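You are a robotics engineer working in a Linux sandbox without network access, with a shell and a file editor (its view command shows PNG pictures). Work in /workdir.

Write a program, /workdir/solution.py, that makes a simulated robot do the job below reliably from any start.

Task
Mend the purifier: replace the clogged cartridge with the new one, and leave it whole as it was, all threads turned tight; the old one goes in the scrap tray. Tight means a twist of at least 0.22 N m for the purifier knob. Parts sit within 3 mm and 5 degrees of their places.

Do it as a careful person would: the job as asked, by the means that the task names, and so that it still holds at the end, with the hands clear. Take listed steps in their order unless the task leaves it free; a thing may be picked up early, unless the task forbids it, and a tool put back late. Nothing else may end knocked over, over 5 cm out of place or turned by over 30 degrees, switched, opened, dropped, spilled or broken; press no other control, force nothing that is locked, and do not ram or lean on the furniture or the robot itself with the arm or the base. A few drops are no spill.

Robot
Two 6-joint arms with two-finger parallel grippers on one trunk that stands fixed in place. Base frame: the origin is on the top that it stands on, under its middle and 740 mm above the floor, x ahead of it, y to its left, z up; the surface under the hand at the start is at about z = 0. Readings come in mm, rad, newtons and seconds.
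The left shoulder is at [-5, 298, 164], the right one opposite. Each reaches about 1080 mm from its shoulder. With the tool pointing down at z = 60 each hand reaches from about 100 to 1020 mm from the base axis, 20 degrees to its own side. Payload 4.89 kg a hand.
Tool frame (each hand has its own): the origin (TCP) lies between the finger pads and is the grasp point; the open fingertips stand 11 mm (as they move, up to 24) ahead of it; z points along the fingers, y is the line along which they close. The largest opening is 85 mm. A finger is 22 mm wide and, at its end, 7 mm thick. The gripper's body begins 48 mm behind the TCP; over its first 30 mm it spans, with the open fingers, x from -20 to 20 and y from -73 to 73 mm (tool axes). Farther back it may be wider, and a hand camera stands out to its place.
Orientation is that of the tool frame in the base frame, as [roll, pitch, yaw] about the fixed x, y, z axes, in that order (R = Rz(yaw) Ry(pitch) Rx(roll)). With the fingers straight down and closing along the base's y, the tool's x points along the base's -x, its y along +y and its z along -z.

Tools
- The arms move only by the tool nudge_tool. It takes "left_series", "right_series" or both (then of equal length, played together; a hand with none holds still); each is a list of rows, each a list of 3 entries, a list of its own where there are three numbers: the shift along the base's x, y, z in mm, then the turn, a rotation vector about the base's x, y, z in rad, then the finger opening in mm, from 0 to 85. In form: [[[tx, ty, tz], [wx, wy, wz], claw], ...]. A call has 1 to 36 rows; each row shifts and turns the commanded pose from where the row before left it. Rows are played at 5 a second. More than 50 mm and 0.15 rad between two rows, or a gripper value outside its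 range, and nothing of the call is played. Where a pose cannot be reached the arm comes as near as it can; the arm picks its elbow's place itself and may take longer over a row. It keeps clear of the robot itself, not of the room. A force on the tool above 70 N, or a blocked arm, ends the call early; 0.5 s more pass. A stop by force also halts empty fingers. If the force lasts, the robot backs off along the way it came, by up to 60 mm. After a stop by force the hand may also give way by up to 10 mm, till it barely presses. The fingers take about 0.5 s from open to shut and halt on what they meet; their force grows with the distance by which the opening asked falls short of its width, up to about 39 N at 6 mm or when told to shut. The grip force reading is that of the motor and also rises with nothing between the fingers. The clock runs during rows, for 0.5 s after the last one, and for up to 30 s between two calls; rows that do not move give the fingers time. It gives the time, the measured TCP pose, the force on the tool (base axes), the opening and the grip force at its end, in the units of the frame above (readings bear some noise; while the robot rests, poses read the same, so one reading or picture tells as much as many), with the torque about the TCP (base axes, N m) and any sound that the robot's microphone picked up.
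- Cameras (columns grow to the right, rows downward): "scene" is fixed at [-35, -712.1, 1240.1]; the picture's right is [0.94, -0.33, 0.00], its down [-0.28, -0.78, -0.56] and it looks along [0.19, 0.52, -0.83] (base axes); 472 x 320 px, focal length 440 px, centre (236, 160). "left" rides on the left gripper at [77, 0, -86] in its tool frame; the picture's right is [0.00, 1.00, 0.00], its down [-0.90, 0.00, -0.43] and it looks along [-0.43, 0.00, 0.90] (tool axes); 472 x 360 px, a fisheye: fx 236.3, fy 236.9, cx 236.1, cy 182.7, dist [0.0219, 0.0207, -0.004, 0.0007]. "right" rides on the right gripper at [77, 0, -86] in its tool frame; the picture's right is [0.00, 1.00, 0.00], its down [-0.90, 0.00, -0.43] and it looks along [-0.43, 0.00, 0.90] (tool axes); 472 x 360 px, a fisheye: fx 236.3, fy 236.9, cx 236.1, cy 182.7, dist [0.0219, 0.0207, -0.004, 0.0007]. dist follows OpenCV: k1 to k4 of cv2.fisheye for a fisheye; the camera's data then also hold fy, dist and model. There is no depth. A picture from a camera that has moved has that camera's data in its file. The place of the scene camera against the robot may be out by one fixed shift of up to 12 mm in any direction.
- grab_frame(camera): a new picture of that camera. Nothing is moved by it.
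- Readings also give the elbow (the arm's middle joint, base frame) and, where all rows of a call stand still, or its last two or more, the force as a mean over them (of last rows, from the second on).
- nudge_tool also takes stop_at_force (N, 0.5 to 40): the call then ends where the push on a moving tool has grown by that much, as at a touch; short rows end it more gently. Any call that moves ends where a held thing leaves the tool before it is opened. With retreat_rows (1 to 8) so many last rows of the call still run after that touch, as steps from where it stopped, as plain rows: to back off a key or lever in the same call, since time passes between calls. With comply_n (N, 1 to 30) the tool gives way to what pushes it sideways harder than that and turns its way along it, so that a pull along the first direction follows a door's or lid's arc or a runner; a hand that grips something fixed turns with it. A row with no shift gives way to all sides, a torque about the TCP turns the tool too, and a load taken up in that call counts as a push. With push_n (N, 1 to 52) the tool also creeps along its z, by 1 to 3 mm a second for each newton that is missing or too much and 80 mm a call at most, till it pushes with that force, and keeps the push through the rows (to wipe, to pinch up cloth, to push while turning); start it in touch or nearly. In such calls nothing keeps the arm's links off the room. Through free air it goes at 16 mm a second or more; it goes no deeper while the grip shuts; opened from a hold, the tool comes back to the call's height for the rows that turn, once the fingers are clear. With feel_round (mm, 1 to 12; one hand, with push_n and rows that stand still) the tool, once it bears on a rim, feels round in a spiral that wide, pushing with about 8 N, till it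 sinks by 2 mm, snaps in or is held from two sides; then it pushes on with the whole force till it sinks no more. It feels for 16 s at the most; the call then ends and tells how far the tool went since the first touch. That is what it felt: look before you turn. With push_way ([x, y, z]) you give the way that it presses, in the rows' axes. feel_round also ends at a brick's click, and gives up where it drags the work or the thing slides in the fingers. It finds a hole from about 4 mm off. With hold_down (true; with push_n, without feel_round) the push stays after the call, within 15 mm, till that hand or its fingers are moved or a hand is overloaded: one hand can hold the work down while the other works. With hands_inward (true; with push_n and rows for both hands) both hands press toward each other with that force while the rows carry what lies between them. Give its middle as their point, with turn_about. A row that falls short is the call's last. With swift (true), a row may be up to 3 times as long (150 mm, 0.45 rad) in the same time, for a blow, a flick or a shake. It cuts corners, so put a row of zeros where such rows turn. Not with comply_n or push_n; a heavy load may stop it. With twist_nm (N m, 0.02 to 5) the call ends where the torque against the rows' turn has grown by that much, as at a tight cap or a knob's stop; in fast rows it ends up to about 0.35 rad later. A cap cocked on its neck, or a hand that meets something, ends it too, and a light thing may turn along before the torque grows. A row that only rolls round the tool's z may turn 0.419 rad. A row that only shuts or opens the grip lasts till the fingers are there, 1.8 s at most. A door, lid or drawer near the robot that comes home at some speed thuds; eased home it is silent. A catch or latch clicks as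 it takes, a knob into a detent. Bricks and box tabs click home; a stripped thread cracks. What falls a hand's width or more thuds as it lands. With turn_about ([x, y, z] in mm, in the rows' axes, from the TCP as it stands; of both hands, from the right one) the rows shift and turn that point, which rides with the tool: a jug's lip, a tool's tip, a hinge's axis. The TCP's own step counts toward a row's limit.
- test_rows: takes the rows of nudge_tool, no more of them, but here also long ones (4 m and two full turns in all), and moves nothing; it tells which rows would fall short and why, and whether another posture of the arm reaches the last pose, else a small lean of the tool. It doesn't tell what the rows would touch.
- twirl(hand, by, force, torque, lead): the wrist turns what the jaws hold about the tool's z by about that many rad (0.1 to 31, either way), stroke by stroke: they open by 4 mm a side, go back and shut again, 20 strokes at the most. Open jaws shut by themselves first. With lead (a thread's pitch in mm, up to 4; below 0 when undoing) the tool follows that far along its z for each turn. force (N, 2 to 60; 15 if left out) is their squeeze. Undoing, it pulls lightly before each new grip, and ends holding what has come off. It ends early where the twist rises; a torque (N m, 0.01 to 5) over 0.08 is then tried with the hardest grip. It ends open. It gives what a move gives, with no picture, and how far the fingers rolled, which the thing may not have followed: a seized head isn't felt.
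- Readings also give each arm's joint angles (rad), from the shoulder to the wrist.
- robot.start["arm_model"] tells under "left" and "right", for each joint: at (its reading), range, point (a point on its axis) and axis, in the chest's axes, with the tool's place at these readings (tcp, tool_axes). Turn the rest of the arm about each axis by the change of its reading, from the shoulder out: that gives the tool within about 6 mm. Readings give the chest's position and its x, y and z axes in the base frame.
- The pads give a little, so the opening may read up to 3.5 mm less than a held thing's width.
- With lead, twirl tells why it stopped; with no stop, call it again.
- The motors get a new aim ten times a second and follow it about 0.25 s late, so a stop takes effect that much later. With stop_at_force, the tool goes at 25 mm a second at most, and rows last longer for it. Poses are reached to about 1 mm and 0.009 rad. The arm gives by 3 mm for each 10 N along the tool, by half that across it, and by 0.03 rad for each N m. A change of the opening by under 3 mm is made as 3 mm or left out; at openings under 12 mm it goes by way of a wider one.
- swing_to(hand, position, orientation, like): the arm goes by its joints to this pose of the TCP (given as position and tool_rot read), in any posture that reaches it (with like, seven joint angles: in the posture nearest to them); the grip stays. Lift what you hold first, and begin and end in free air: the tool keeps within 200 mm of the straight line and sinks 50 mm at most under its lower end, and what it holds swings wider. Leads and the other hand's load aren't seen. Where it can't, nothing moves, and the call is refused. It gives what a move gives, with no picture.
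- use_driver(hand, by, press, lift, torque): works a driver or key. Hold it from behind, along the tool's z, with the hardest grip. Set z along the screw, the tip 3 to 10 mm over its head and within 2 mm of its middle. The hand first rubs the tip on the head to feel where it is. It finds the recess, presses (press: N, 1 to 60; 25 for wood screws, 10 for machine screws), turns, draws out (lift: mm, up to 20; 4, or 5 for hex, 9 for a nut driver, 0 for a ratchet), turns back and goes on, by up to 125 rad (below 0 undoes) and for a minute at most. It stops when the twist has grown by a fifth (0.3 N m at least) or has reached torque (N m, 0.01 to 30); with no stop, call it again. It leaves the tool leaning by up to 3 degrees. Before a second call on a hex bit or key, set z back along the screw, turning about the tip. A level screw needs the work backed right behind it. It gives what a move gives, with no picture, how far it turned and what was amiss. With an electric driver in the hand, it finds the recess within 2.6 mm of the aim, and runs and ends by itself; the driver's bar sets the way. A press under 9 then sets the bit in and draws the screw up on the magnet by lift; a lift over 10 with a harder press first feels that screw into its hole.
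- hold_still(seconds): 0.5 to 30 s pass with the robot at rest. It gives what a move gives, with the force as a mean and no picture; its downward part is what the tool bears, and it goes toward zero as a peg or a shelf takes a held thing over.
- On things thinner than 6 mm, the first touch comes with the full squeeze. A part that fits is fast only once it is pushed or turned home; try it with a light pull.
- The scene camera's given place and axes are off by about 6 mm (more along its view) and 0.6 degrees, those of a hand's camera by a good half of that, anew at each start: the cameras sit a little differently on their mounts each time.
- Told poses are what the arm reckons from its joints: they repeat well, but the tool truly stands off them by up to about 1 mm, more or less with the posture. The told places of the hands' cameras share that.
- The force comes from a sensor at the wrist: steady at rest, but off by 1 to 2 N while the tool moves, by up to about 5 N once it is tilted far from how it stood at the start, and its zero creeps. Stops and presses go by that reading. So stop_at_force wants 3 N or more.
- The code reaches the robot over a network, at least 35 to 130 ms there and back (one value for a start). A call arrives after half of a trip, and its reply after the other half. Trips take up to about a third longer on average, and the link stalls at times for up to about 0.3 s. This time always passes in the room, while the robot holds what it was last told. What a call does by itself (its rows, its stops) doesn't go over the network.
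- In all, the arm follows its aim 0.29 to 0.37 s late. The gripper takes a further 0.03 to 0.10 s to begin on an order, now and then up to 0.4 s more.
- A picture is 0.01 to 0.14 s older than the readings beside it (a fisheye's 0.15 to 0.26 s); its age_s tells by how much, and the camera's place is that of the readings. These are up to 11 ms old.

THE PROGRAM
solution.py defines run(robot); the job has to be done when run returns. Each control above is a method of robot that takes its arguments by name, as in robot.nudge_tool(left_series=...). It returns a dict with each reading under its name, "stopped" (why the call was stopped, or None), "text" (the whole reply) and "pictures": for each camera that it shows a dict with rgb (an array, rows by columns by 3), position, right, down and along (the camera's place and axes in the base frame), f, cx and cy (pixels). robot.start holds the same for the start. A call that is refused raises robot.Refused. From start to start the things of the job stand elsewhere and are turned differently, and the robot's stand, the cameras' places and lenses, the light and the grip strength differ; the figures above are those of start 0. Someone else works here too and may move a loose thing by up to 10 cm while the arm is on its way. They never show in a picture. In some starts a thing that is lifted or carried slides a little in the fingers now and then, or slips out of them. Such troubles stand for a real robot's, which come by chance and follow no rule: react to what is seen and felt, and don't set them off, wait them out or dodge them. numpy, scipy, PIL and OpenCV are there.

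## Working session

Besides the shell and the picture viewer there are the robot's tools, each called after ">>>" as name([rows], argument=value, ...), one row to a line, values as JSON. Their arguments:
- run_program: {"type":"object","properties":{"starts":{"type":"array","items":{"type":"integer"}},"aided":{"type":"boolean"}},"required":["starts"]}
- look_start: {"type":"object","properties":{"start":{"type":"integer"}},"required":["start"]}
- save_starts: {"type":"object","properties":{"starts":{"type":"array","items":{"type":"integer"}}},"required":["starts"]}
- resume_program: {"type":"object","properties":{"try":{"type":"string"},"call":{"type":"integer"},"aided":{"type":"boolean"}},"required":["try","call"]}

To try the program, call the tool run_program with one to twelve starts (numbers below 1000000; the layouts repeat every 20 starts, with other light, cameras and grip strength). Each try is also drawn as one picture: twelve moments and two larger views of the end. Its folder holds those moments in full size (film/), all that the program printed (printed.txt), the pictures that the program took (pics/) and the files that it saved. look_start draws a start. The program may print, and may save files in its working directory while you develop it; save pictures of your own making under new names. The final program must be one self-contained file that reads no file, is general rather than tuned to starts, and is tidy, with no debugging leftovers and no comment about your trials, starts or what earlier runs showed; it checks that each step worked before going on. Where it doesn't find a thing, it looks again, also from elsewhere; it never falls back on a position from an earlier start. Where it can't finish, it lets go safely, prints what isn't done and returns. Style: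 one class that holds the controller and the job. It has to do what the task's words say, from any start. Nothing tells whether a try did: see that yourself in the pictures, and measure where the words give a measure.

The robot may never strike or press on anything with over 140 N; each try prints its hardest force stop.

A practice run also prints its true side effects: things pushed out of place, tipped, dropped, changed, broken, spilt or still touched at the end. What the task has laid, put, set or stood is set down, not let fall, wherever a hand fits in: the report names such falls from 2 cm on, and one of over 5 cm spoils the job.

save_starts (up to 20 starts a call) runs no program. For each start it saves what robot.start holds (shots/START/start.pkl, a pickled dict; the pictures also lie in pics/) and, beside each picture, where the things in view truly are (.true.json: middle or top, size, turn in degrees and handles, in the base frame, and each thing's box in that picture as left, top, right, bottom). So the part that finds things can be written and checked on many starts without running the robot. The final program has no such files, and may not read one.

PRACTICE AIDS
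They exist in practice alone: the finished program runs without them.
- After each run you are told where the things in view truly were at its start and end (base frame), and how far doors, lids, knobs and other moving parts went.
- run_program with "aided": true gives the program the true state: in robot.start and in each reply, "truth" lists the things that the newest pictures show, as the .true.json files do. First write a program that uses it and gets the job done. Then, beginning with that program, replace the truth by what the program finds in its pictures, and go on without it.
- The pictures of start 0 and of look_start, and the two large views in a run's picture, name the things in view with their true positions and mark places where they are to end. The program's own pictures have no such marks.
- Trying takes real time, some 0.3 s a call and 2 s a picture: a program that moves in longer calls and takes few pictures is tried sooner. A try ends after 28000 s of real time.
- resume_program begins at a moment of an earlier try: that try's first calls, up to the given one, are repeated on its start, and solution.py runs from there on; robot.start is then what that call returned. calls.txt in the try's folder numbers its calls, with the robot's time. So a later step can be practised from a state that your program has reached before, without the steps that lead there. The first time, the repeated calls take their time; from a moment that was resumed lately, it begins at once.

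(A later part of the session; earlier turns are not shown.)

```bash
cd /workdir && ls dev/src && wc -l dev/src/*.py && cat dev/build.sh && cat dev/src/a_head.py dev/src/b_arms.py
```

```text
a_head.py
b_arms.py
c_vision.py
d_finding.py
e_maps.py
f_handling.py
g_job.py
y_run.py
   81 dev/src/a_head.py
  162 dev/src/b_arms.py
  202 dev/src/c_vision.py
  218 dev/src/d_finding.py
  132 dev/src/e_maps.py
  266 dev/src/f_handling.py
  193 dev/src/g_job.py
    4 dev/src/y_run.py
 1258 total
#!/bin/bash
# usage: build.sh [dev [extra.py]]
cd /workdir
cat dev/src/[a-y]_*.py > solution.py
if [ "$1" = dev ]; then cat dev/hook.py >> solution.py; [ -n "$2" ] && cat "$2" >> solution.py; fi
python3 -m py_compile solution.py && rm -rf __pycache__ && wc -l solution.py
"""Replace the cartridge of a counter-top water purifier.

One hand undoes the knob, sets knob and housing aside, takes the clogged cartridge to the scrap
tray, fits the new one and closes the purifier again, while the other arm waits out of the way.
Everything is found with the hand camera, by fitting the outlines of the known shapes. A part that
slips from the fingers is looked for, stood up and taken again.

Lengths are in mm and angles in rad. A stance of the hand is [x, y, z, yaw, pitch]; the pose of a
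part is its middle and the axis toward its top.
"""
from contextlib import suppress
from itertools import islice, product
from types import SimpleNamespace as Record

import cv2
import numpy as np
from scipy.spatial.transform import Rotation

X, Y, Z = np.eye(3)
RISE = np.array([0.0, 0.0, 1.0, 0.0, 0.0])
STILL = [0.0, 0.0, 0.0]
SIDES = {'left': 1, 'right': -1}

# The loose parts. A shape is a stack of circles (height over the part's middle, radius) in the
# part's colour, and core is the half length of what lies between two shapes; seat is the height of
# the part's middle in the purifier; hold is where the TCP takes it, over its middle; holed is the end
# (1 top, -1 bottom) that has a small hole in it, or 0 where both ends are alike.
CAPS = [[(41, 20.2), (47.5, 20.7)], [(-47.5, 20.7), (-41, 20.2)]]
PARTS = {
    'knob': Record(radius=18, height=20, seat=142, hold=15, colour='dark', core=0, holed=-1,
                   shapes=[[(-10, 16.3), (3.7, 18.2), (10, 12.6)]]),
    'housing': Record(radius=29, height=108, seat=78, hold=38, colour='blue', core=0, holed=1,
                      shapes=[[(-54, 28.8), (50.7, 28.8), (54, 25.9)]]),
    'clogged cartridge': Record(radius=21, height=95, seat=71.5, hold=38, colour='olive', core=41, holed=0,
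                                shapes=CAPS),
    'new cartridge': Record(radius=21, height=95, seat=71.5, hold=38, colour='green', core=41, holed=0,
                            shapes=CAPS),
}
KNOB, HOUSING, OLD, NEW = PARTS

PITCHES = (0, -0.3, 0.3, -0.55, 0.55, -0.8, 0.8)
FARTHEST = 660
ROD_TOP = 141
LEAD = 1.25
TWIST = 0.38
FOOT = Record(radius=63, top=24)
TRAY = Record(half=np.array([75, 65]), rim=30, floor=4)
LEAFLET = Record(half=210, depth=193, height=265)
WOOD = np.array([200.0, 170.0, 120.0])
STRIP = np.array(list(product(range(100, 360, 10), range(-400, 400, 10), [0])))

# Upright columns (x, y, radius, top) round what is in the way. The purifier's are given from its
# axis, with x toward the spout: foot, collar, rod, lugs, valve block and spout.
PURIFIER = ([(0, 0, FOOT.radius, FOOT.top), (0, 0, 37, 35), (0, 0, 4, ROD_TOP), (0, 72, 11, 8), (0, -72, 11, 8),
             (70, 0, 14, 28), (88, 0, 14, 28), (82, 25, 10, 22)]
            + [(92 + 1.5 * i, -7.5 * i, 6, 153) for i in range(11)])
MAST = [(-10, 0, 60, 90), (-25, 0, 30, 900), (35, 15, 34, 118), (35, -15, 34, 118)]

# The underside of a ball as thick as the arm.
BOWL = np.array([(x, y, -np.sqrt(55 ** 2 - x ** 2 - y ** 2)) for x, y in product(range(-48, 49, 12), repeat=2) if np.hypot(x, y) < 55])

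# The cells of the table's maps.
CELL = 4.0
GRID = np.stack(np.meshgrid(np.arange(-300, 1000, CELL), np.arange(-800, 800, CELL), indexing='ij'), axis=-1)


class PurifierJob:
    def __init__(self, robot):
        self.robot = robot
        self.state = robot.start
        self.hand = 'left'
        self.claw = 85.0
        chest, axes = np.array(self.state['chest position']), np.array(self.state['chest axes'])
        self.bases = {hand: (chest + self.state['arm_model'][hand]['point'][0] @ axes)[:2] for hand in SIDES}
        self.wall = self.bases['left'][1] + 85
        self.mount, self.cast, self.exposure = np.zeros(6), None, 1.0
        self.table = np.zeros(GRID.shape[:2], bool)
        self.centre = self.spout = self.tray = self.leaflet = self.held = self.round = None
        self.poses, self.last_places = {}, {}
        self.shunned = []

    # ------------------------------------------------------------------ geometry

    @staticmethod
    def turn(vector):
        return cv2.Rodrigues(np.asarray(vector, float))[0]

    @staticmethod
    def wrap(angle):
        return (angle + np.pi) % (2 * np.pi) - np.pi

    @staticmethod
    def level(angle):
        return np.array([np.cos(angle), np.sin(angle), 0.0])

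    @staticmethod
    def apart(first, second):
        """The distance between two places, seen from above."""
        return np.linalg.norm(first[..., :2] - second[..., :2], axis=-1)

    @staticmethod
    def ring(axis, count):
        """Unit vectors evenly round an axis."""
        first = np.cross(axis, Y if abs(axis[1]) < 0.8 else X)
        first /= np.linalg.norm(first)
        angles = np.arange(count)[:, None] * 2 * np.pi / count
        return np.cos(angles) * first + np.sin(angles) * np.cross(axis, first)

    def orientation(self, stance):
        return self.turn(stance[3] * Z) @ self.turn(stance[4] * Y) @ np.diag([-1.0, 1.0, -1.0])

    def heading(self, wrist):
        """The direction of the arm's plane when the wrist is over this place."""
        x, y = wrist[:2] - self.bases[self.hand]
        return np.arctan2(y, x) + SIDES[self.hand] * np.arcsin(134 / max(np.hypot(x, y), 134))

    def posture(self, stance):
        """Points along the left arm in a stance, from the wrist to the elbow, and whether the arm can take it."""
        base, forward = self.bases['left'], self.orientation(stance)[:, 2]
        wrist = stance[:3] - 242 * forward
        heading = self.heading(wrist)
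        ahead, across = self.level(heading), self.level(heading + np.pi / 2)
        link = np.cross(forward, across)
        bend = wrist - 100 * link / np.linalg.norm(link)
        out, up = (bend[:2] - base) @ ahead[:2], bend[2] - 164
        span = np.clip(np.hypot(out, up), 205, 805)
        lift = np.arctan2(up, out) + np.arccos((425 ** 2 + span ** 2 - 392 ** 2) / (2 * 425 * span))
        elbow = np.r_[base, 164] + 425 * (np.cos(lift) * ahead + np.sin(lift) * Z)
        arm = np.vstack([wrist, np.linspace(bend, bend + 127 * across, 3)[:2], np.linspace(bend + 127 * across, elbow, 9)])
        in_range = out > 20 and 205 < span < 805 and abs(stance[3] - heading) < 2.85 - abs(stance[4]) / 2
        off_walls = arm[:, 1].max() < self.wall and arm[:, 0].max() < FARTHEST
        shoulder_free = all((pose.middle[:2] - base) @ ahead[:2] > 95 for pose in self.poses.values()
                            if pose.middle[2] > 40 and self.apart(pose.middle, base) < 250)
        return np.vstack([arm, bend + 175 * across]), in_range and off_walls and shoulder_free

    @staticmethod
    def hand_boxes(opening):
        """The gripper as boxes in the tool frame (low and high corner); body and camera come last."""
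        half = opening / 2
        tip = np.sqrt(57 ** 2 - (half - 5) ** 2) - 32
        finger = [((-11, half, tip - 20), (11, half + 8, tip)),
                  ((-11, half, tip - 40), (11, half + 14, tip - 20)),
                  ((-18, half - 2, tip - 62), (18, half + 24, tip - 38)),
                  ((-19, min(half, 22), -64), (19, half + 31, min(tip - 52, -44)))]
        mirrored = [((low[0], -high[1], low[2]), (high[0], -low[1], high[2])) for low, high in finger]
        span = 63 + 0.12 * opening
        return finger + mirrored + [((-20, -span, -78), (20, span, -62)),
                                    ((-40, -48, -190), (40, 48, -72)), ((40, -16, -120), (98, 16, -83))]

    @staticmethod
    def box_points(box, spacing):
        sides = [np.linspace(low, high, int((high - low) / spacing) + 2) for low, high in zip(*box)]
        points = np.stack(np.meshgrid(*sides), axis=-1).reshape(-1, 3)
        return points[np.sum((points == box[0]) | (points == box[1]), axis=1) >= 1]

    # ------------------------------------------------------------------ moving the arm

    def reading(self, name):
        return np.array(self.state[f'{self.hand}_{name}'], float)

    def tool(self):
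        """The TCP and the tool's axes."""
        return self.reading('position'), Rotation.from_euler('xyz', self.reading('tool_rot')).as_matrix()

    def stance(self):
        """The hand's stance; its yaw runs on past a half turn, as the wrist does."""
        position, rotation = self.tool()
        joints = self.reading('joint angles')
        rough = SIDES[self.hand] * (joints[6] - joints[0])
        yaw = rough + self.wrap(np.arctan2(-rotation[0, 1], rotation[1, 1]) - rough)
        return np.r_[position, yaw, np.arctan2(rotation[2, 0], -rotation[2, 2])]

    def moves(self, stances):
        """The shifts and turns that lead from where the tool is through these stances."""
        position, rotation = self.tool()
        for stance in stances:
            aim = self.orientation(stance)
            yield stance[:3] - position, Rotation.from_matrix(aim @ rotation.T).as_rotvec()
            position, rotation = stance[:3], aim

    def series(self, moves):
        return {f'{self.hand}_series': [[list(map(float, shift)), list(map(float, turn)), float(self.claw)] for shift, turn in moves]}

    def can_reach(self, stance):
        """Ask the robot whether it could come down into a stance, clear of its own body."""
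        way = np.linspace(self.stance(), stance, 5)
        way[:, 2] = stance[2] + 150
        text = self.robot.test_rows(**self.series(self.moves([*way, stance - 8 * RISE])))['text']
        return str(len(way) + 1) not in text.partition('(')[0]

    def play(self, moves, **options):
        """Play rows of (shift, turn) and tell why they were stopped, if they were."""
        self.state = self.robot.nudge_tool(**self.series(moves), **options)
        stop, elbow = self.state['stopped'] or '', self.reading('elbow')[1]
        if 'blocked' in stop and elbow > self.wall - 30:
            self.wall = min(self.wall, elbow - 20)
        if self.held and ('left the tool' in stop or self.reading('grip_width') < 14):
            name, pose, self.held = self.held.name, self.held_pose(), None
            self.last_places[name] = pose.middle - 50 * pose.axis
            raise RuntimeError(f'the {name} slipped from the fingers')
        return stop

    def pause(self, rows, **options):
        return self.play([(STILL, STILL)] * rows, **options)

    def grip(self, opening):
        self.claw = min(opening, 85.0)
        self.pause(3)

    def follow(self, stances, step, touch=None):
        """Move through these stances, step mm a row. With touch (N), tell whether the hand met something."""
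        path = [self.stance()]
        for goal in stances:
            change = goal - path[-1]
            count = int(max(np.linalg.norm(change[:3]) / step, np.linalg.norm(change[3:]) / 0.12)) + 1
            path.extend(np.linspace(path[-1], goal, count + 1)[1:])
        for first in range(1, len(path), 36):
            leg = path[first:first + 36]
            stop = self.play(self.moves(leg), **({'stop_at_force': touch} if touch else {}))
            if stop and touch:
                return True
            if stop or np.linalg.norm((self.stance() - leg[-1]) * [1, 1, 1, 80, 80]) > 8:
                raise RuntimeError(f'the arm did not get where it was sent ({stop or "it fell short"})')
        return False

    def settle(self, stance):
        """Make the last small step to a stance, until the readings agree with it."""
        for _ in range(3):
            if np.linalg.norm((self.stance() - stance) * [1, 1, 0.3, 20, 100]) > 0.6:
                self.follow([stance], 10)

    def fold_away(self, hand):
        """Draw an arm up and in, with its shoulder turned back from the table."""
        working, self.hand = self.hand, hand
        start, side = self.stance(), SIDES[hand]
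        heading = self.heading(start)
        out = (start[:2] - self.bases[hand]) @ self.level(heading)[:2]
        legs = np.vstack([np.linspace([heading, out, start[2] + 30], [heading, 260, 620], 4),
                          np.linspace([heading, 260, 620], [-0.8 * side, 200, 700], 6)[1:]])
        self.follow([np.r_[self.bases[hand] + (out * self.level(angle) + 134 * self.level(angle - side * np.pi / 2))[:2],
                           height, angle, 0] for angle, out, height in legs], 40)
        self.hand = working
```

```bash
cd /workdir && cat dev/src/f_handling.py
```

```text
    # ------------------------------------------------------------------ ways over the table

    def hand_points(self, opening, held=None):
        """Points all over the gripper and what it holds, in the tool frame."""
        points = [self.box_points(box, 14) for box in self.hand_boxes(opening)]
        if held:
            part, ring = PARTS[held.name], self.ring(held.axis, 12)
            points += [held.middle + along * part.height * held.axis + out * part.radius * ring
                       for along in np.linspace(-0.5, 0.5, 7) for out in (0.5, 1)]
        return np.vstack(points)

    def headroom(self, terrain, stance, points):
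        """How far the hand and the arm could sink from a stance before they meet the terrain."""
        points = np.vstack([stance[:3] + points @ self.orientation(stance).T, *(self.posture(stance)[0][:, None] + BOWL)])
        return np.min(points[:, 2] - self.lookup(terrain, points))

    def has_room(self, terrain, stance, points, descent=100):
        """Whether the hand can come straight down into a stance, to within a touch."""
        return (all(self.posture(stance + height * RISE)[1] for height in (0, descent))
                and self.headroom(terrain, stance, points) > -3)

    def route(self, corners, terrain, points):
        """The stances along straight legs, at heights that clear the terrain, and the cost of that way.
        A held part is kept low; the empty hand stays over all that can stand on the table."""
        path = [corners[0]]
        for goal in corners[1:]:
            count = int(max(self.apart(goal, path[-1]) / 20, np.abs(goal - path[-1])[3:].max() / 0.11)) + 1
            path.extend(np.linspace(path[-1], goal, count + 1)[1:])
        path = np.array(path)
        lowest = np.array([stance[2] - self.headroom(terrain, stance, points) + 11 for stance in path])
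        lowest[[0, -1]] = np.maximum(lowest, path[:, 2])[[0, -1]]
        if not self.held:
            lowest = np.maximum(lowest, np.maximum(path[:, 2], 140))
        way = np.r_[0, np.cumsum(np.linalg.norm(np.diff(path, axis=0) * [1, 1, 0, 60, 90], axis=1) + 1)]
        heights = np.max(lowest - 2.0 * np.maximum(np.abs(way[:, None] - way) - 12, 0), axis=1)
        path[:, 2] = np.minimum(heights, 380)
        awkward = sum(not self.posture(stance)[1] for stance in path)
        return path, np.gradient(way) @ (heights + 40) + 60 * np.abs(np.diff(heights)).sum() + 1e5 * awkward

    def travel(self, goal):
        """Go to a stance, round or over whatever is in the way."""
        start, points = self.stance(), self.hand_points(self.reading('grip_width'), self.held)
        terrain = np.maximum(self.terrain(16), TRAY.rim - 3)
        aside = np.r_[np.cross(goal[:3] - start[:3], Z) / max(self.apart(start, goal), 1), 0, 0]
        ways = [[start, goal]] + [[start, start + along * (goal - start) + side * off * aside, goal]
                                  for along, side, off in product((0.25, 0.5, 0.75), (1, -1), (40, 80, 130, 200))]
        path = min((self.route(way, terrain, points) for way in ways), key=lambda route: route[1])[0]
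        self.follow([*path, goal], 26 if self.held else 45)

    # ------------------------------------------------------------------ planning grips and releases

    def yaws(self):
        """The hand's yaws, beginning with the one that it has at the purifier."""
        return self.heading(self.centre) + np.array(sorted(range(-12, 13), key=abs)) * np.pi / 12

    @staticmethod
    def over(floor, stance):
        """A stance, raised if need be so that the shut fingers stay over a floor."""
        tips = 25 * np.cos(stance[4]) + 11 * abs(np.sin(stance[4]))
        return stance + max(floor + tips - stance[2], 0) * RISE

    def grips(self, name, pose):
        """The stances in which the fingers close across a part's axis."""
        along = np.arctan2(pose.axis[1], pose.axis[0]) + np.pi * np.arange(-2, 3)
        for pitch, yaw in product(PITCHES, self.yaws() if abs(pose.axis[2]) > 0.99 else along):
            forward = self.orientation([*STILL, yaw, pitch])[:, 2]
            point = pose.middle - (PARTS[name].hold - 10) * (pose.axis @ forward) * pose.axis - 10 * forward
            yield self.over(pose.middle[2] - self.depth(name, pose.axis), np.r_[point, yaw, pitch])

    @staticmethod
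    def slant(held):
        """The pitch at which the hand would hold a part upright."""
        return np.arctan2(held.axis[0], -held.axis[2])

    def leans(self, held):
        """The quarter turns from upright in which a part that is held so can be put down, fewest first."""
        return [lean for lean in (0, 1, -1, 2) if abs(self.wrap(self.slant(held) + lean * np.pi / 2)) < 0.95]

    def changes(self, held):
        """How often a part that is held so has yet to be put down and taken anew, to be held from above."""
        return (abs(self.slant(held)) > 0.15) + abs(self.leans(held)[0])

    def failures(self, stance):
        """How many stances like this one have failed since the last that worked."""
        return sum(np.linalg.norm((stance - failed) * [0.02, 0.02, 0, 1, 2]) < 0.5 for failed in self.shunned)

    def stance_for(self, held, place, yaw, lean=0):
        """The stance that brings the middle of a part that is held so to a place."""
        stance = np.r_[STILL, yaw, self.wrap(self.slant(held) + lean * np.pi / 2)]
        return stance + np.r_[place - self.carried(held, stance).middle, 0, 0]

    def release(self, held, spots):
        """How a part that is held so is best put down on one of these spots: as nearly upright as the
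        grip allows and, outside the tray, so that a better grip can follow or, failing that, one that
        is nearly as good. None where there is no way."""
        name, part = held.name, PARTS[held.name]
        terrain, wider = self.terrain(10, without=name), self.terrain(14, without=name)
        loaded, empty = self.hand_points(2 * part.radius + 20, held), self.hand_points(min(2 * part.radius + 28, 85))
        for lean, slack, spot, yaw in product(self.leans(held), (0, 1), spots, self.yaws()):
            floor = self.floor(spot)
            place = np.r_[spot, floor + (part.radius if lean % 2 else part.height / 2)]
            stance = self.over(floor, self.stance_for(held, place, yaw, lean))
            pose = Record(middle=place, axis=self.carried(held, stance).axis)
            if self.failures(stance) or not self.has_room(terrain, stance, loaded):
                continue
            next_grips = (grip for grip in self.grips(name, pose) if self.changes(self.grasp(name, pose, grip)) <= abs(lean) + slack)
            if (self.in_tray(spot) or any(self.has_room(wider, grip, empty) for grip in next_grips)) and self.can_reach(stance):
                return Record(stance=stance, pose=pose, points=loaded)
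        return None

    def choose_grip(self, name):
        """The stance and the opening with which a part is best taken: with room to spare round the
        fingers, with few changes of grip to follow, and unlike grips that have failed."""
        pose, options, suits_tray = self.poses[name], [], {}
        for stance in self.grips(name, pose):
            held = self.grasp(name, pose, stance)
            slant = round(self.slant(held), 1)
            if name == OLD and slant not in suits_tray:
                suits_tray[slant] = self.release(held, self.tray_spots()) is not None
            cost = abs(stance[4]) if suits_tray.get(slant) else 10 * (self.changes(held) + (name == OLD)) + abs(slant)
            options += [(cost + 6 * self.failures(stance) + risk, margin, stance) for margin, risk in ((14, 0), (8, 4), (3, 15), (0, 25))]
        openings = {margin: min(2 * PARTS[name].radius + 9 + 1.3 * margin, 85) for _, margin, _ in options}
        checks = {margin: (self.terrain(margin, without=name), self.hand_points(opening)) for margin, opening in openings.items()}
        for _, margin, stance in sorted(options, key=lambda option: option[0]):
            terrain, points = checks[margin]
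            if self.has_room(terrain, stance, points) and self.can_reach(stance):
                return Record(stance=stance, opening=openings[margin], push=None)
        return None

    def choose_shove(self, name):
        """Where the shut fingers best come down behind a part to push it away from its neighbours."""
        pose, part, options = self.poses[name], PARTS[name], []
        terrain, points, depth = self.terrain(0, without=name), self.hand_points(0), self.depth(name, pose.axis)
        room = np.minimum(self.room(terrain < pose.middle[2] - depth + 10), 70)
        for yaw, side in product(np.arctan2(pose.axis[1], pose.axis[0]) + np.arange(-4, 5) * np.pi / 2, (1, -1)):
            way = side * self.level(yaw + np.pi / 2)
            behind = 11 + (part.height / 2 if abs(pose.axis @ way) > 0.7 else 0.85 * part.radius)
            stance = np.r_[pose.middle - behind * way + (depth - 0.45 * part.radius + 25) * Z, yaw, 0]
            push = np.r_[60 * way, 0, 0]
            if all(self.posture(stance + change)[1] for change in (0, push, 100 * RISE)):
                headroom = min(self.headroom(terrain, stance + share * push, points) for share in (0, 0.3, 0.6, 1))
                ahead = self.lookup(room, pose.middle + np.linspace(20, 50 + behind, 6)[:, None] * way)
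                if headroom > -18 and ahead.min() > 0.4 * part.radius:
                    options.append((25 * self.failures(stance) - ahead.mean() - min(headroom, 0), stance, push))
        return next((Record(stance=stance, opening=85, push=push) for _, stance, push
                     in sorted(options, key=lambda option: option[0]) if self.can_reach(stance)), None)

    # ------------------------------------------------------------------ taking and setting down

    def has_moved(self, name, planned, limit):
        pose = self.poses[name]
        return self.apart(planned.middle, pose.middle) > limit or pose.axis @ planned.axis < 0.99

    def shove(self, name, stance, push):
        self.shunned.append(stance)
        self.grip(0)
        if not self.follow([stance + 15 * RISE], 5, touch=4):
            self.follow([stance], 1.5, touch=3)
        self.follow([self.stance() + RISE + push], 4, touch=10)
        self.follow([self.stance() + 70 * RISE], 20)
        self.poses[name].middle = self.poses[name].middle + push[:3]

    def carry_off_neighbour(self, name):
        """Take away a part that is close to this one; tell whether there was any."""
        for other, pose in self.poses.items():
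            near = other != name and self.apart(pose.middle, self.poses[name].middle) < 110 and not self.on_rod(pose)
            if near and self.choose_grip(other):
                self.take(other)
                self.park()
                return True
        return False

    def approach(self, name):
        """Bring the open hand over a part until a look from there agrees with the planned grip.
        Where the fingers cannot get round the part, room is made first."""
        for _ in range(8):
            planned = self.locate(name)
            plan = self.choose_grip(name)
            if not plan and self.carry_off_neighbour(name):
                continue
            plan = plan or not self.on_rod(planned) and self.choose_shove(name)
            if not plan:
                del self.poses[name]
                raise RuntimeError(f'the hand cannot get at the {name}')
            self.grip(plan.opening)
            self.travel(plan.stance + max(65, 140 - plan.stance[2]) * RISE)
            if name not in self.observe():
                del self.poses[name]
            elif not self.has_moved(name, planned, 6):
                stance = plan.stance + np.r_[self.poses[name].middle - planned.middle, 0, 0]
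                if plan.push is None:
                    return stance
                self.shove(name, stance, plan.push)
        raise RuntimeError(f'the {name} is not where it seemed to be')

    def reach_for(self, name):
        """Put the open fingers round a part."""
        stance, planned = self.approach(name), self.poses[name]
        self.shunned.append(stance)
        if self.follow([stance + 55 * RISE, stance], 5, touch=7):
            if self.stance()[2] > stance[2] + 5:
                raise RuntimeError(f'the fingers met something on the way to the {name}')
            stance[2] = self.stance()[2] + 1
        if self.track(self.look(), name) and self.has_moved(name, planned, 8):
            raise RuntimeError(f'the {name} is no longer between the fingers')
        self.settle(stance + np.r_[(self.poses[name].middle - planned.middle) * [1, 1, 0], 0, 0])

    def take(self, name):
        """Pick a part up, unless it is in the hand; from the purifier, it is unscrewed or drawn off the rod."""
        if self.held:
            if self.held.name == name:
                return
            self.park()
        self.reach_for(name)
        pose = self.poses[name]
        held = self.grasp(name, pose, self.stance())
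        if name == KNOB and self.on_rod(pose):
            self.unscrew()
        self.grip(0)
        if abs(self.reading('grip_width') - 2 * PARTS[name].radius + 1) > 4:
            raise RuntimeError(f'the fingers did not close on the {name}')
        self.held, self.shunned, self.round = held, [], None
        del self.poses[name]
        start = self.stance()
        if self.on_rod(pose):
            self.lift_off_rod()
        else:
            back = 10 * RISE - np.r_[(15 + 45 * abs(start[4])) * self.tool()[1][:, 2], 0, 0]
            self.follow([start + 10 * RISE, start + back], 12)
        self.observe()

    def lift_off_rod(self):
        foot = self.held_pose().middle[2] - PARTS[self.held.name].height / 2
        self.follow([self.stance() + (max(ROD_TOP - foot, 0) + 14) * RISE], 12)

    def let_go(self, pose):
        """Open the fingers and rise; the part, which should have this pose, is then checked by eye."""
        name, self.held, self.shunned = self.held.name, None, []
        self.poses[name] = pose
        self.grip(2 * PARTS[name].radius + 20)
        self.follow([self.stance() + 70 * RISE], 20)
        if name not in self.observe():
            del self.poses[name]
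            raise RuntimeError(f'the {name} did not stay where it was put')

    def set_down(self, release):
        """Carry the held part to its spot and lower it until the floor there bears it."""
        name, stance, floor = self.held.name, release.stance, self.floor(release.pose.middle)
        self.shunned.append(stance)
        self.travel(stance + (TRAY.rim + 8 - floor) * RISE)
        self.observe()
        if self.floor(release.pose.middle) != floor or not self.has_room(self.terrain(3), stance, release.points):
            raise RuntimeError(f'the spot for the {name} is no longer free')
        if not self.follow([stance + 15 * RISE, stance - 15 * RISE], 3, touch=4):
            raise RuntimeError(f'the {name} did not come to rest')
        if self.stance()[2] > stance[2] + 16:
            raise RuntimeError(f'something is in the way of the {name}')
        self.let_go(release.pose)

    def park(self):
        """Put the held part down on a free patch of the table."""
        release = self.release(self.held, list(self.free_spots(self.held.name)))
        if not release:
            raise RuntimeError(f'there is no room for the {self.held.name}')
        self.set_down(release)
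```

```bash
cd /workdir && cat dev/src/g_job.py dev/src/y_run.py
```

```text
    # ------------------------------------------------------------------ the purifier

    def twirl(self, by, **options):
        self.state = self.robot.twirl(hand=self.hand, by=by, force=35, lead=float(np.sign(by) * LEAD), **options)
        self.claw = float(self.reading('grip_width'))
        return self.state['stopped'] or ''

    def unscrew(self):
        for _ in range(6):
            if 'come off' in self.twirl(-31):
                return
        raise RuntimeError('the knob does not come off')

    def over_rod(self, swing=0):
        """Carry the held part to just over the rod and line it up; gives the stance that would seat it."""
        name, yaw = self.held.name, self.heading(self.centre) + swing
        hover = self.centre + (ROD_TOP + PARTS[name].height / 2 + 12) * Z
        self.travel(self.stance_for(self.held, hover + 16 * Z, yaw))
        for _ in range(3):
            self.settle(self.stance_for(self.held, hover, yaw))
            self.observe()
            if self.apart(self.stance_for(self.held, hover, yaw), self.stance()) < 0.8:
                break
        return self.stance_for(self.held, self.seated(name).middle, yaw)

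    def feel_onto_rod(self, push, reach):
        """Feel round for the hole in the held part, then give way until nothing pushes sideways."""
        self.pause(3, push_n=push, feel_round=reach)
        self.pause(5, push_n=push, comply_n=2)

    def insert(self):
        """Slide the held cartridge or housing down the rod and press it home."""
        name, home = self.held.name, self.over_rod()
        for _ in range(4):
            self.follow([home + 22 * RISE, home - 8 * RISE] if self.stance()[2] > home[2] + 25 else [home - 8 * RISE], 5, touch=5)
            if self.stance()[2] < home[2] + 5:
                break
            self.feel_onto_rod(10, 5)
            home[:2] = self.stance()[:2]
        else:
            self.lift_off_rod()
            raise RuntimeError(f'the {name} does not go onto its seat')
        self.pause(4, push_n=12)
        self.let_go(self.seated(name))
        self.check_seated(name)

    def check_seated(self, name):
        pose = self.poses[name]
        if not self.on_rod(pose) or abs(pose.middle[2] - PARTS[name].seat) > 5:
            raise RuntimeError(f'the {name} does not sit in its place')

    def start_thread(self):
        """Set the held knob on the rod and turn it until a light pull shows that the thread holds it."""
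        if not self.follow([self.over_rod(2.2)], 1, touch=3):
            raise RuntimeError('the knob did not meet the rod')
        self.feel_onto_rod(5, 4)
        self.play([(STILL, -0.25 * Z)] * 16, push_n=5, twist_nm=0.2)
        resting = self.stance()
        if not self.follow([resting + 10 * RISE], 2, touch=8):
            self.park()
            raise RuntimeError('the knob did not catch its thread')
        self.follow([resting + RISE], 2)
        self.poses[KNOB], self.held = self.seated(KNOB), None

    def tighten(self):
        """Turn the knob until it takes the full twist once more without going any further."""
        for _ in range(8):
            if 'twist' in self.twirl(31, torque=TWIST) and abs(self.state['fingers rolled']) < 0.3:
                break
        else:
            raise RuntimeError('the knob does not come tight')
        self.follow([self.stance() + 65 * RISE], 20)
        self.observe()
        self.check_seated(KNOB)

    # ------------------------------------------------------------------ the steps of the job

    def survey(self):
        self.fold_away('right')
        views = self.find_purifier()
        self.table |= self.top_view(views, 'wood', 0) > 0.5
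        self.find_spout(views[-6:])
        self.find_leaflet(views)
        self.find_tray(views)
        if cartridge := self.detect(views[-6:], NEW):
            self.poses[NEW] = cartridge
        self.locate_tray()
        self.locate(NEW)
        return True

    def locate_tray(self):
        for stance in self.lookouts(self.centre):
            if self.tray:
                return
            self.travel(stance)
            self.observe()
        raise LookupError('the scrap tray is nowhere to be seen')

    def set_aside(self, name):
        """Bring a part from the purifier onto the table."""
        place = self.centre if self.held else self.locate(name).middle
        if self.apart(place, self.centre) < FOOT.radius + PARTS[name].radius or self.in_tray(place):
            self.take(name)
            self.park()
        return True

    def scrap(self):
        self.locate_tray()
        self.take(OLD)
        release = self.tray and self.release(self.held, self.tray_spots())
        if not release:
            self.park()
            return False
        self.set_down(release)
        return self.in_tray(self.poses[OLD].middle, 15)

    def take_upright(self, name):
        """Take a part, and tell whether it is held from above. If not, it is put down nearer to upright."""
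        self.take(name)
        if not self.changes(self.held):
            return True
        self.park()
        return False

    def put_in(self, name):
        if upright := self.take_upright(name):
            self.insert()
        return upright

    def screw_on(self):
        if upright := self.take_upright(KNOB):
            self.start_thread()
            self.tighten()
        return upright

    def look_over(self):
        """Rise clear of the work, and see that the clogged cartridge is still in the tray."""
        if not self.held:
            self.travel(np.r_[self.centre[:2], 340, self.heading(self.centre) + 1.6, 0])
            self.observe()
            self.locate_tray()
            if self.in_tray(self.locate(OLD).middle):
                return True
        self.scrap()
        return False

    def clear_hand(self):
        """After a setback, rise from whatever the hand was at."""
        if not self.held:
            self.grip(max(self.reading('grip_width'), self.claw, 60))
        self.follow([self.stance() + (15 if self.held else 70 if self.stance()[2] < 280 else 0) * RISE], 15)

    def attempt(self, step, *arguments):
        """Repeat a step until it tells that it is done."""
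        troubled = False
        for _ in range(12):
            try:
                if troubled:
                    troubled = False
                    self.clear_hand()
                if step(*arguments):
                    return
            except RuntimeError as setback:
                print(f'Setback: {setback}.')
                troubled = True
        raise LookupError('twelve tries came to nothing')

    def leave_safely(self):
        """Put down what is in the hand and rise clear, as far as that can be done."""
        for _ in range(3):
            with suppress(RuntimeError, self.robot.Refused):
                if self.held:
                    self.park()
                self.clear_hand()
                return

    def run(self):
        steps = [('find the things', self.survey),
                 ('take the knob off', self.set_aside, KNOB),
                 ('take the housing off', self.set_aside, HOUSING),
                 ('put the clogged cartridge in the tray', self.scrap),
                 ('fit the new cartridge', self.put_in, NEW),
                 ('put the housing back', self.put_in, HOUSING),
                 ('screw the knob tight', self.screw_on),
                 ('look the work over', self.look_over)]
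        try:
            while steps:
                self.attempt(*steps[0][1:])
                steps.pop(0)
            print('The purifier is mended.')
        except (LookupError, self.robot.Refused) as reason:
            self.leave_safely()
            print(f'Stopped: {reason}. Not done: {", ".join(step[0] for step in steps)}.')


def run(robot):
    PurifierJob(robot).run()
```

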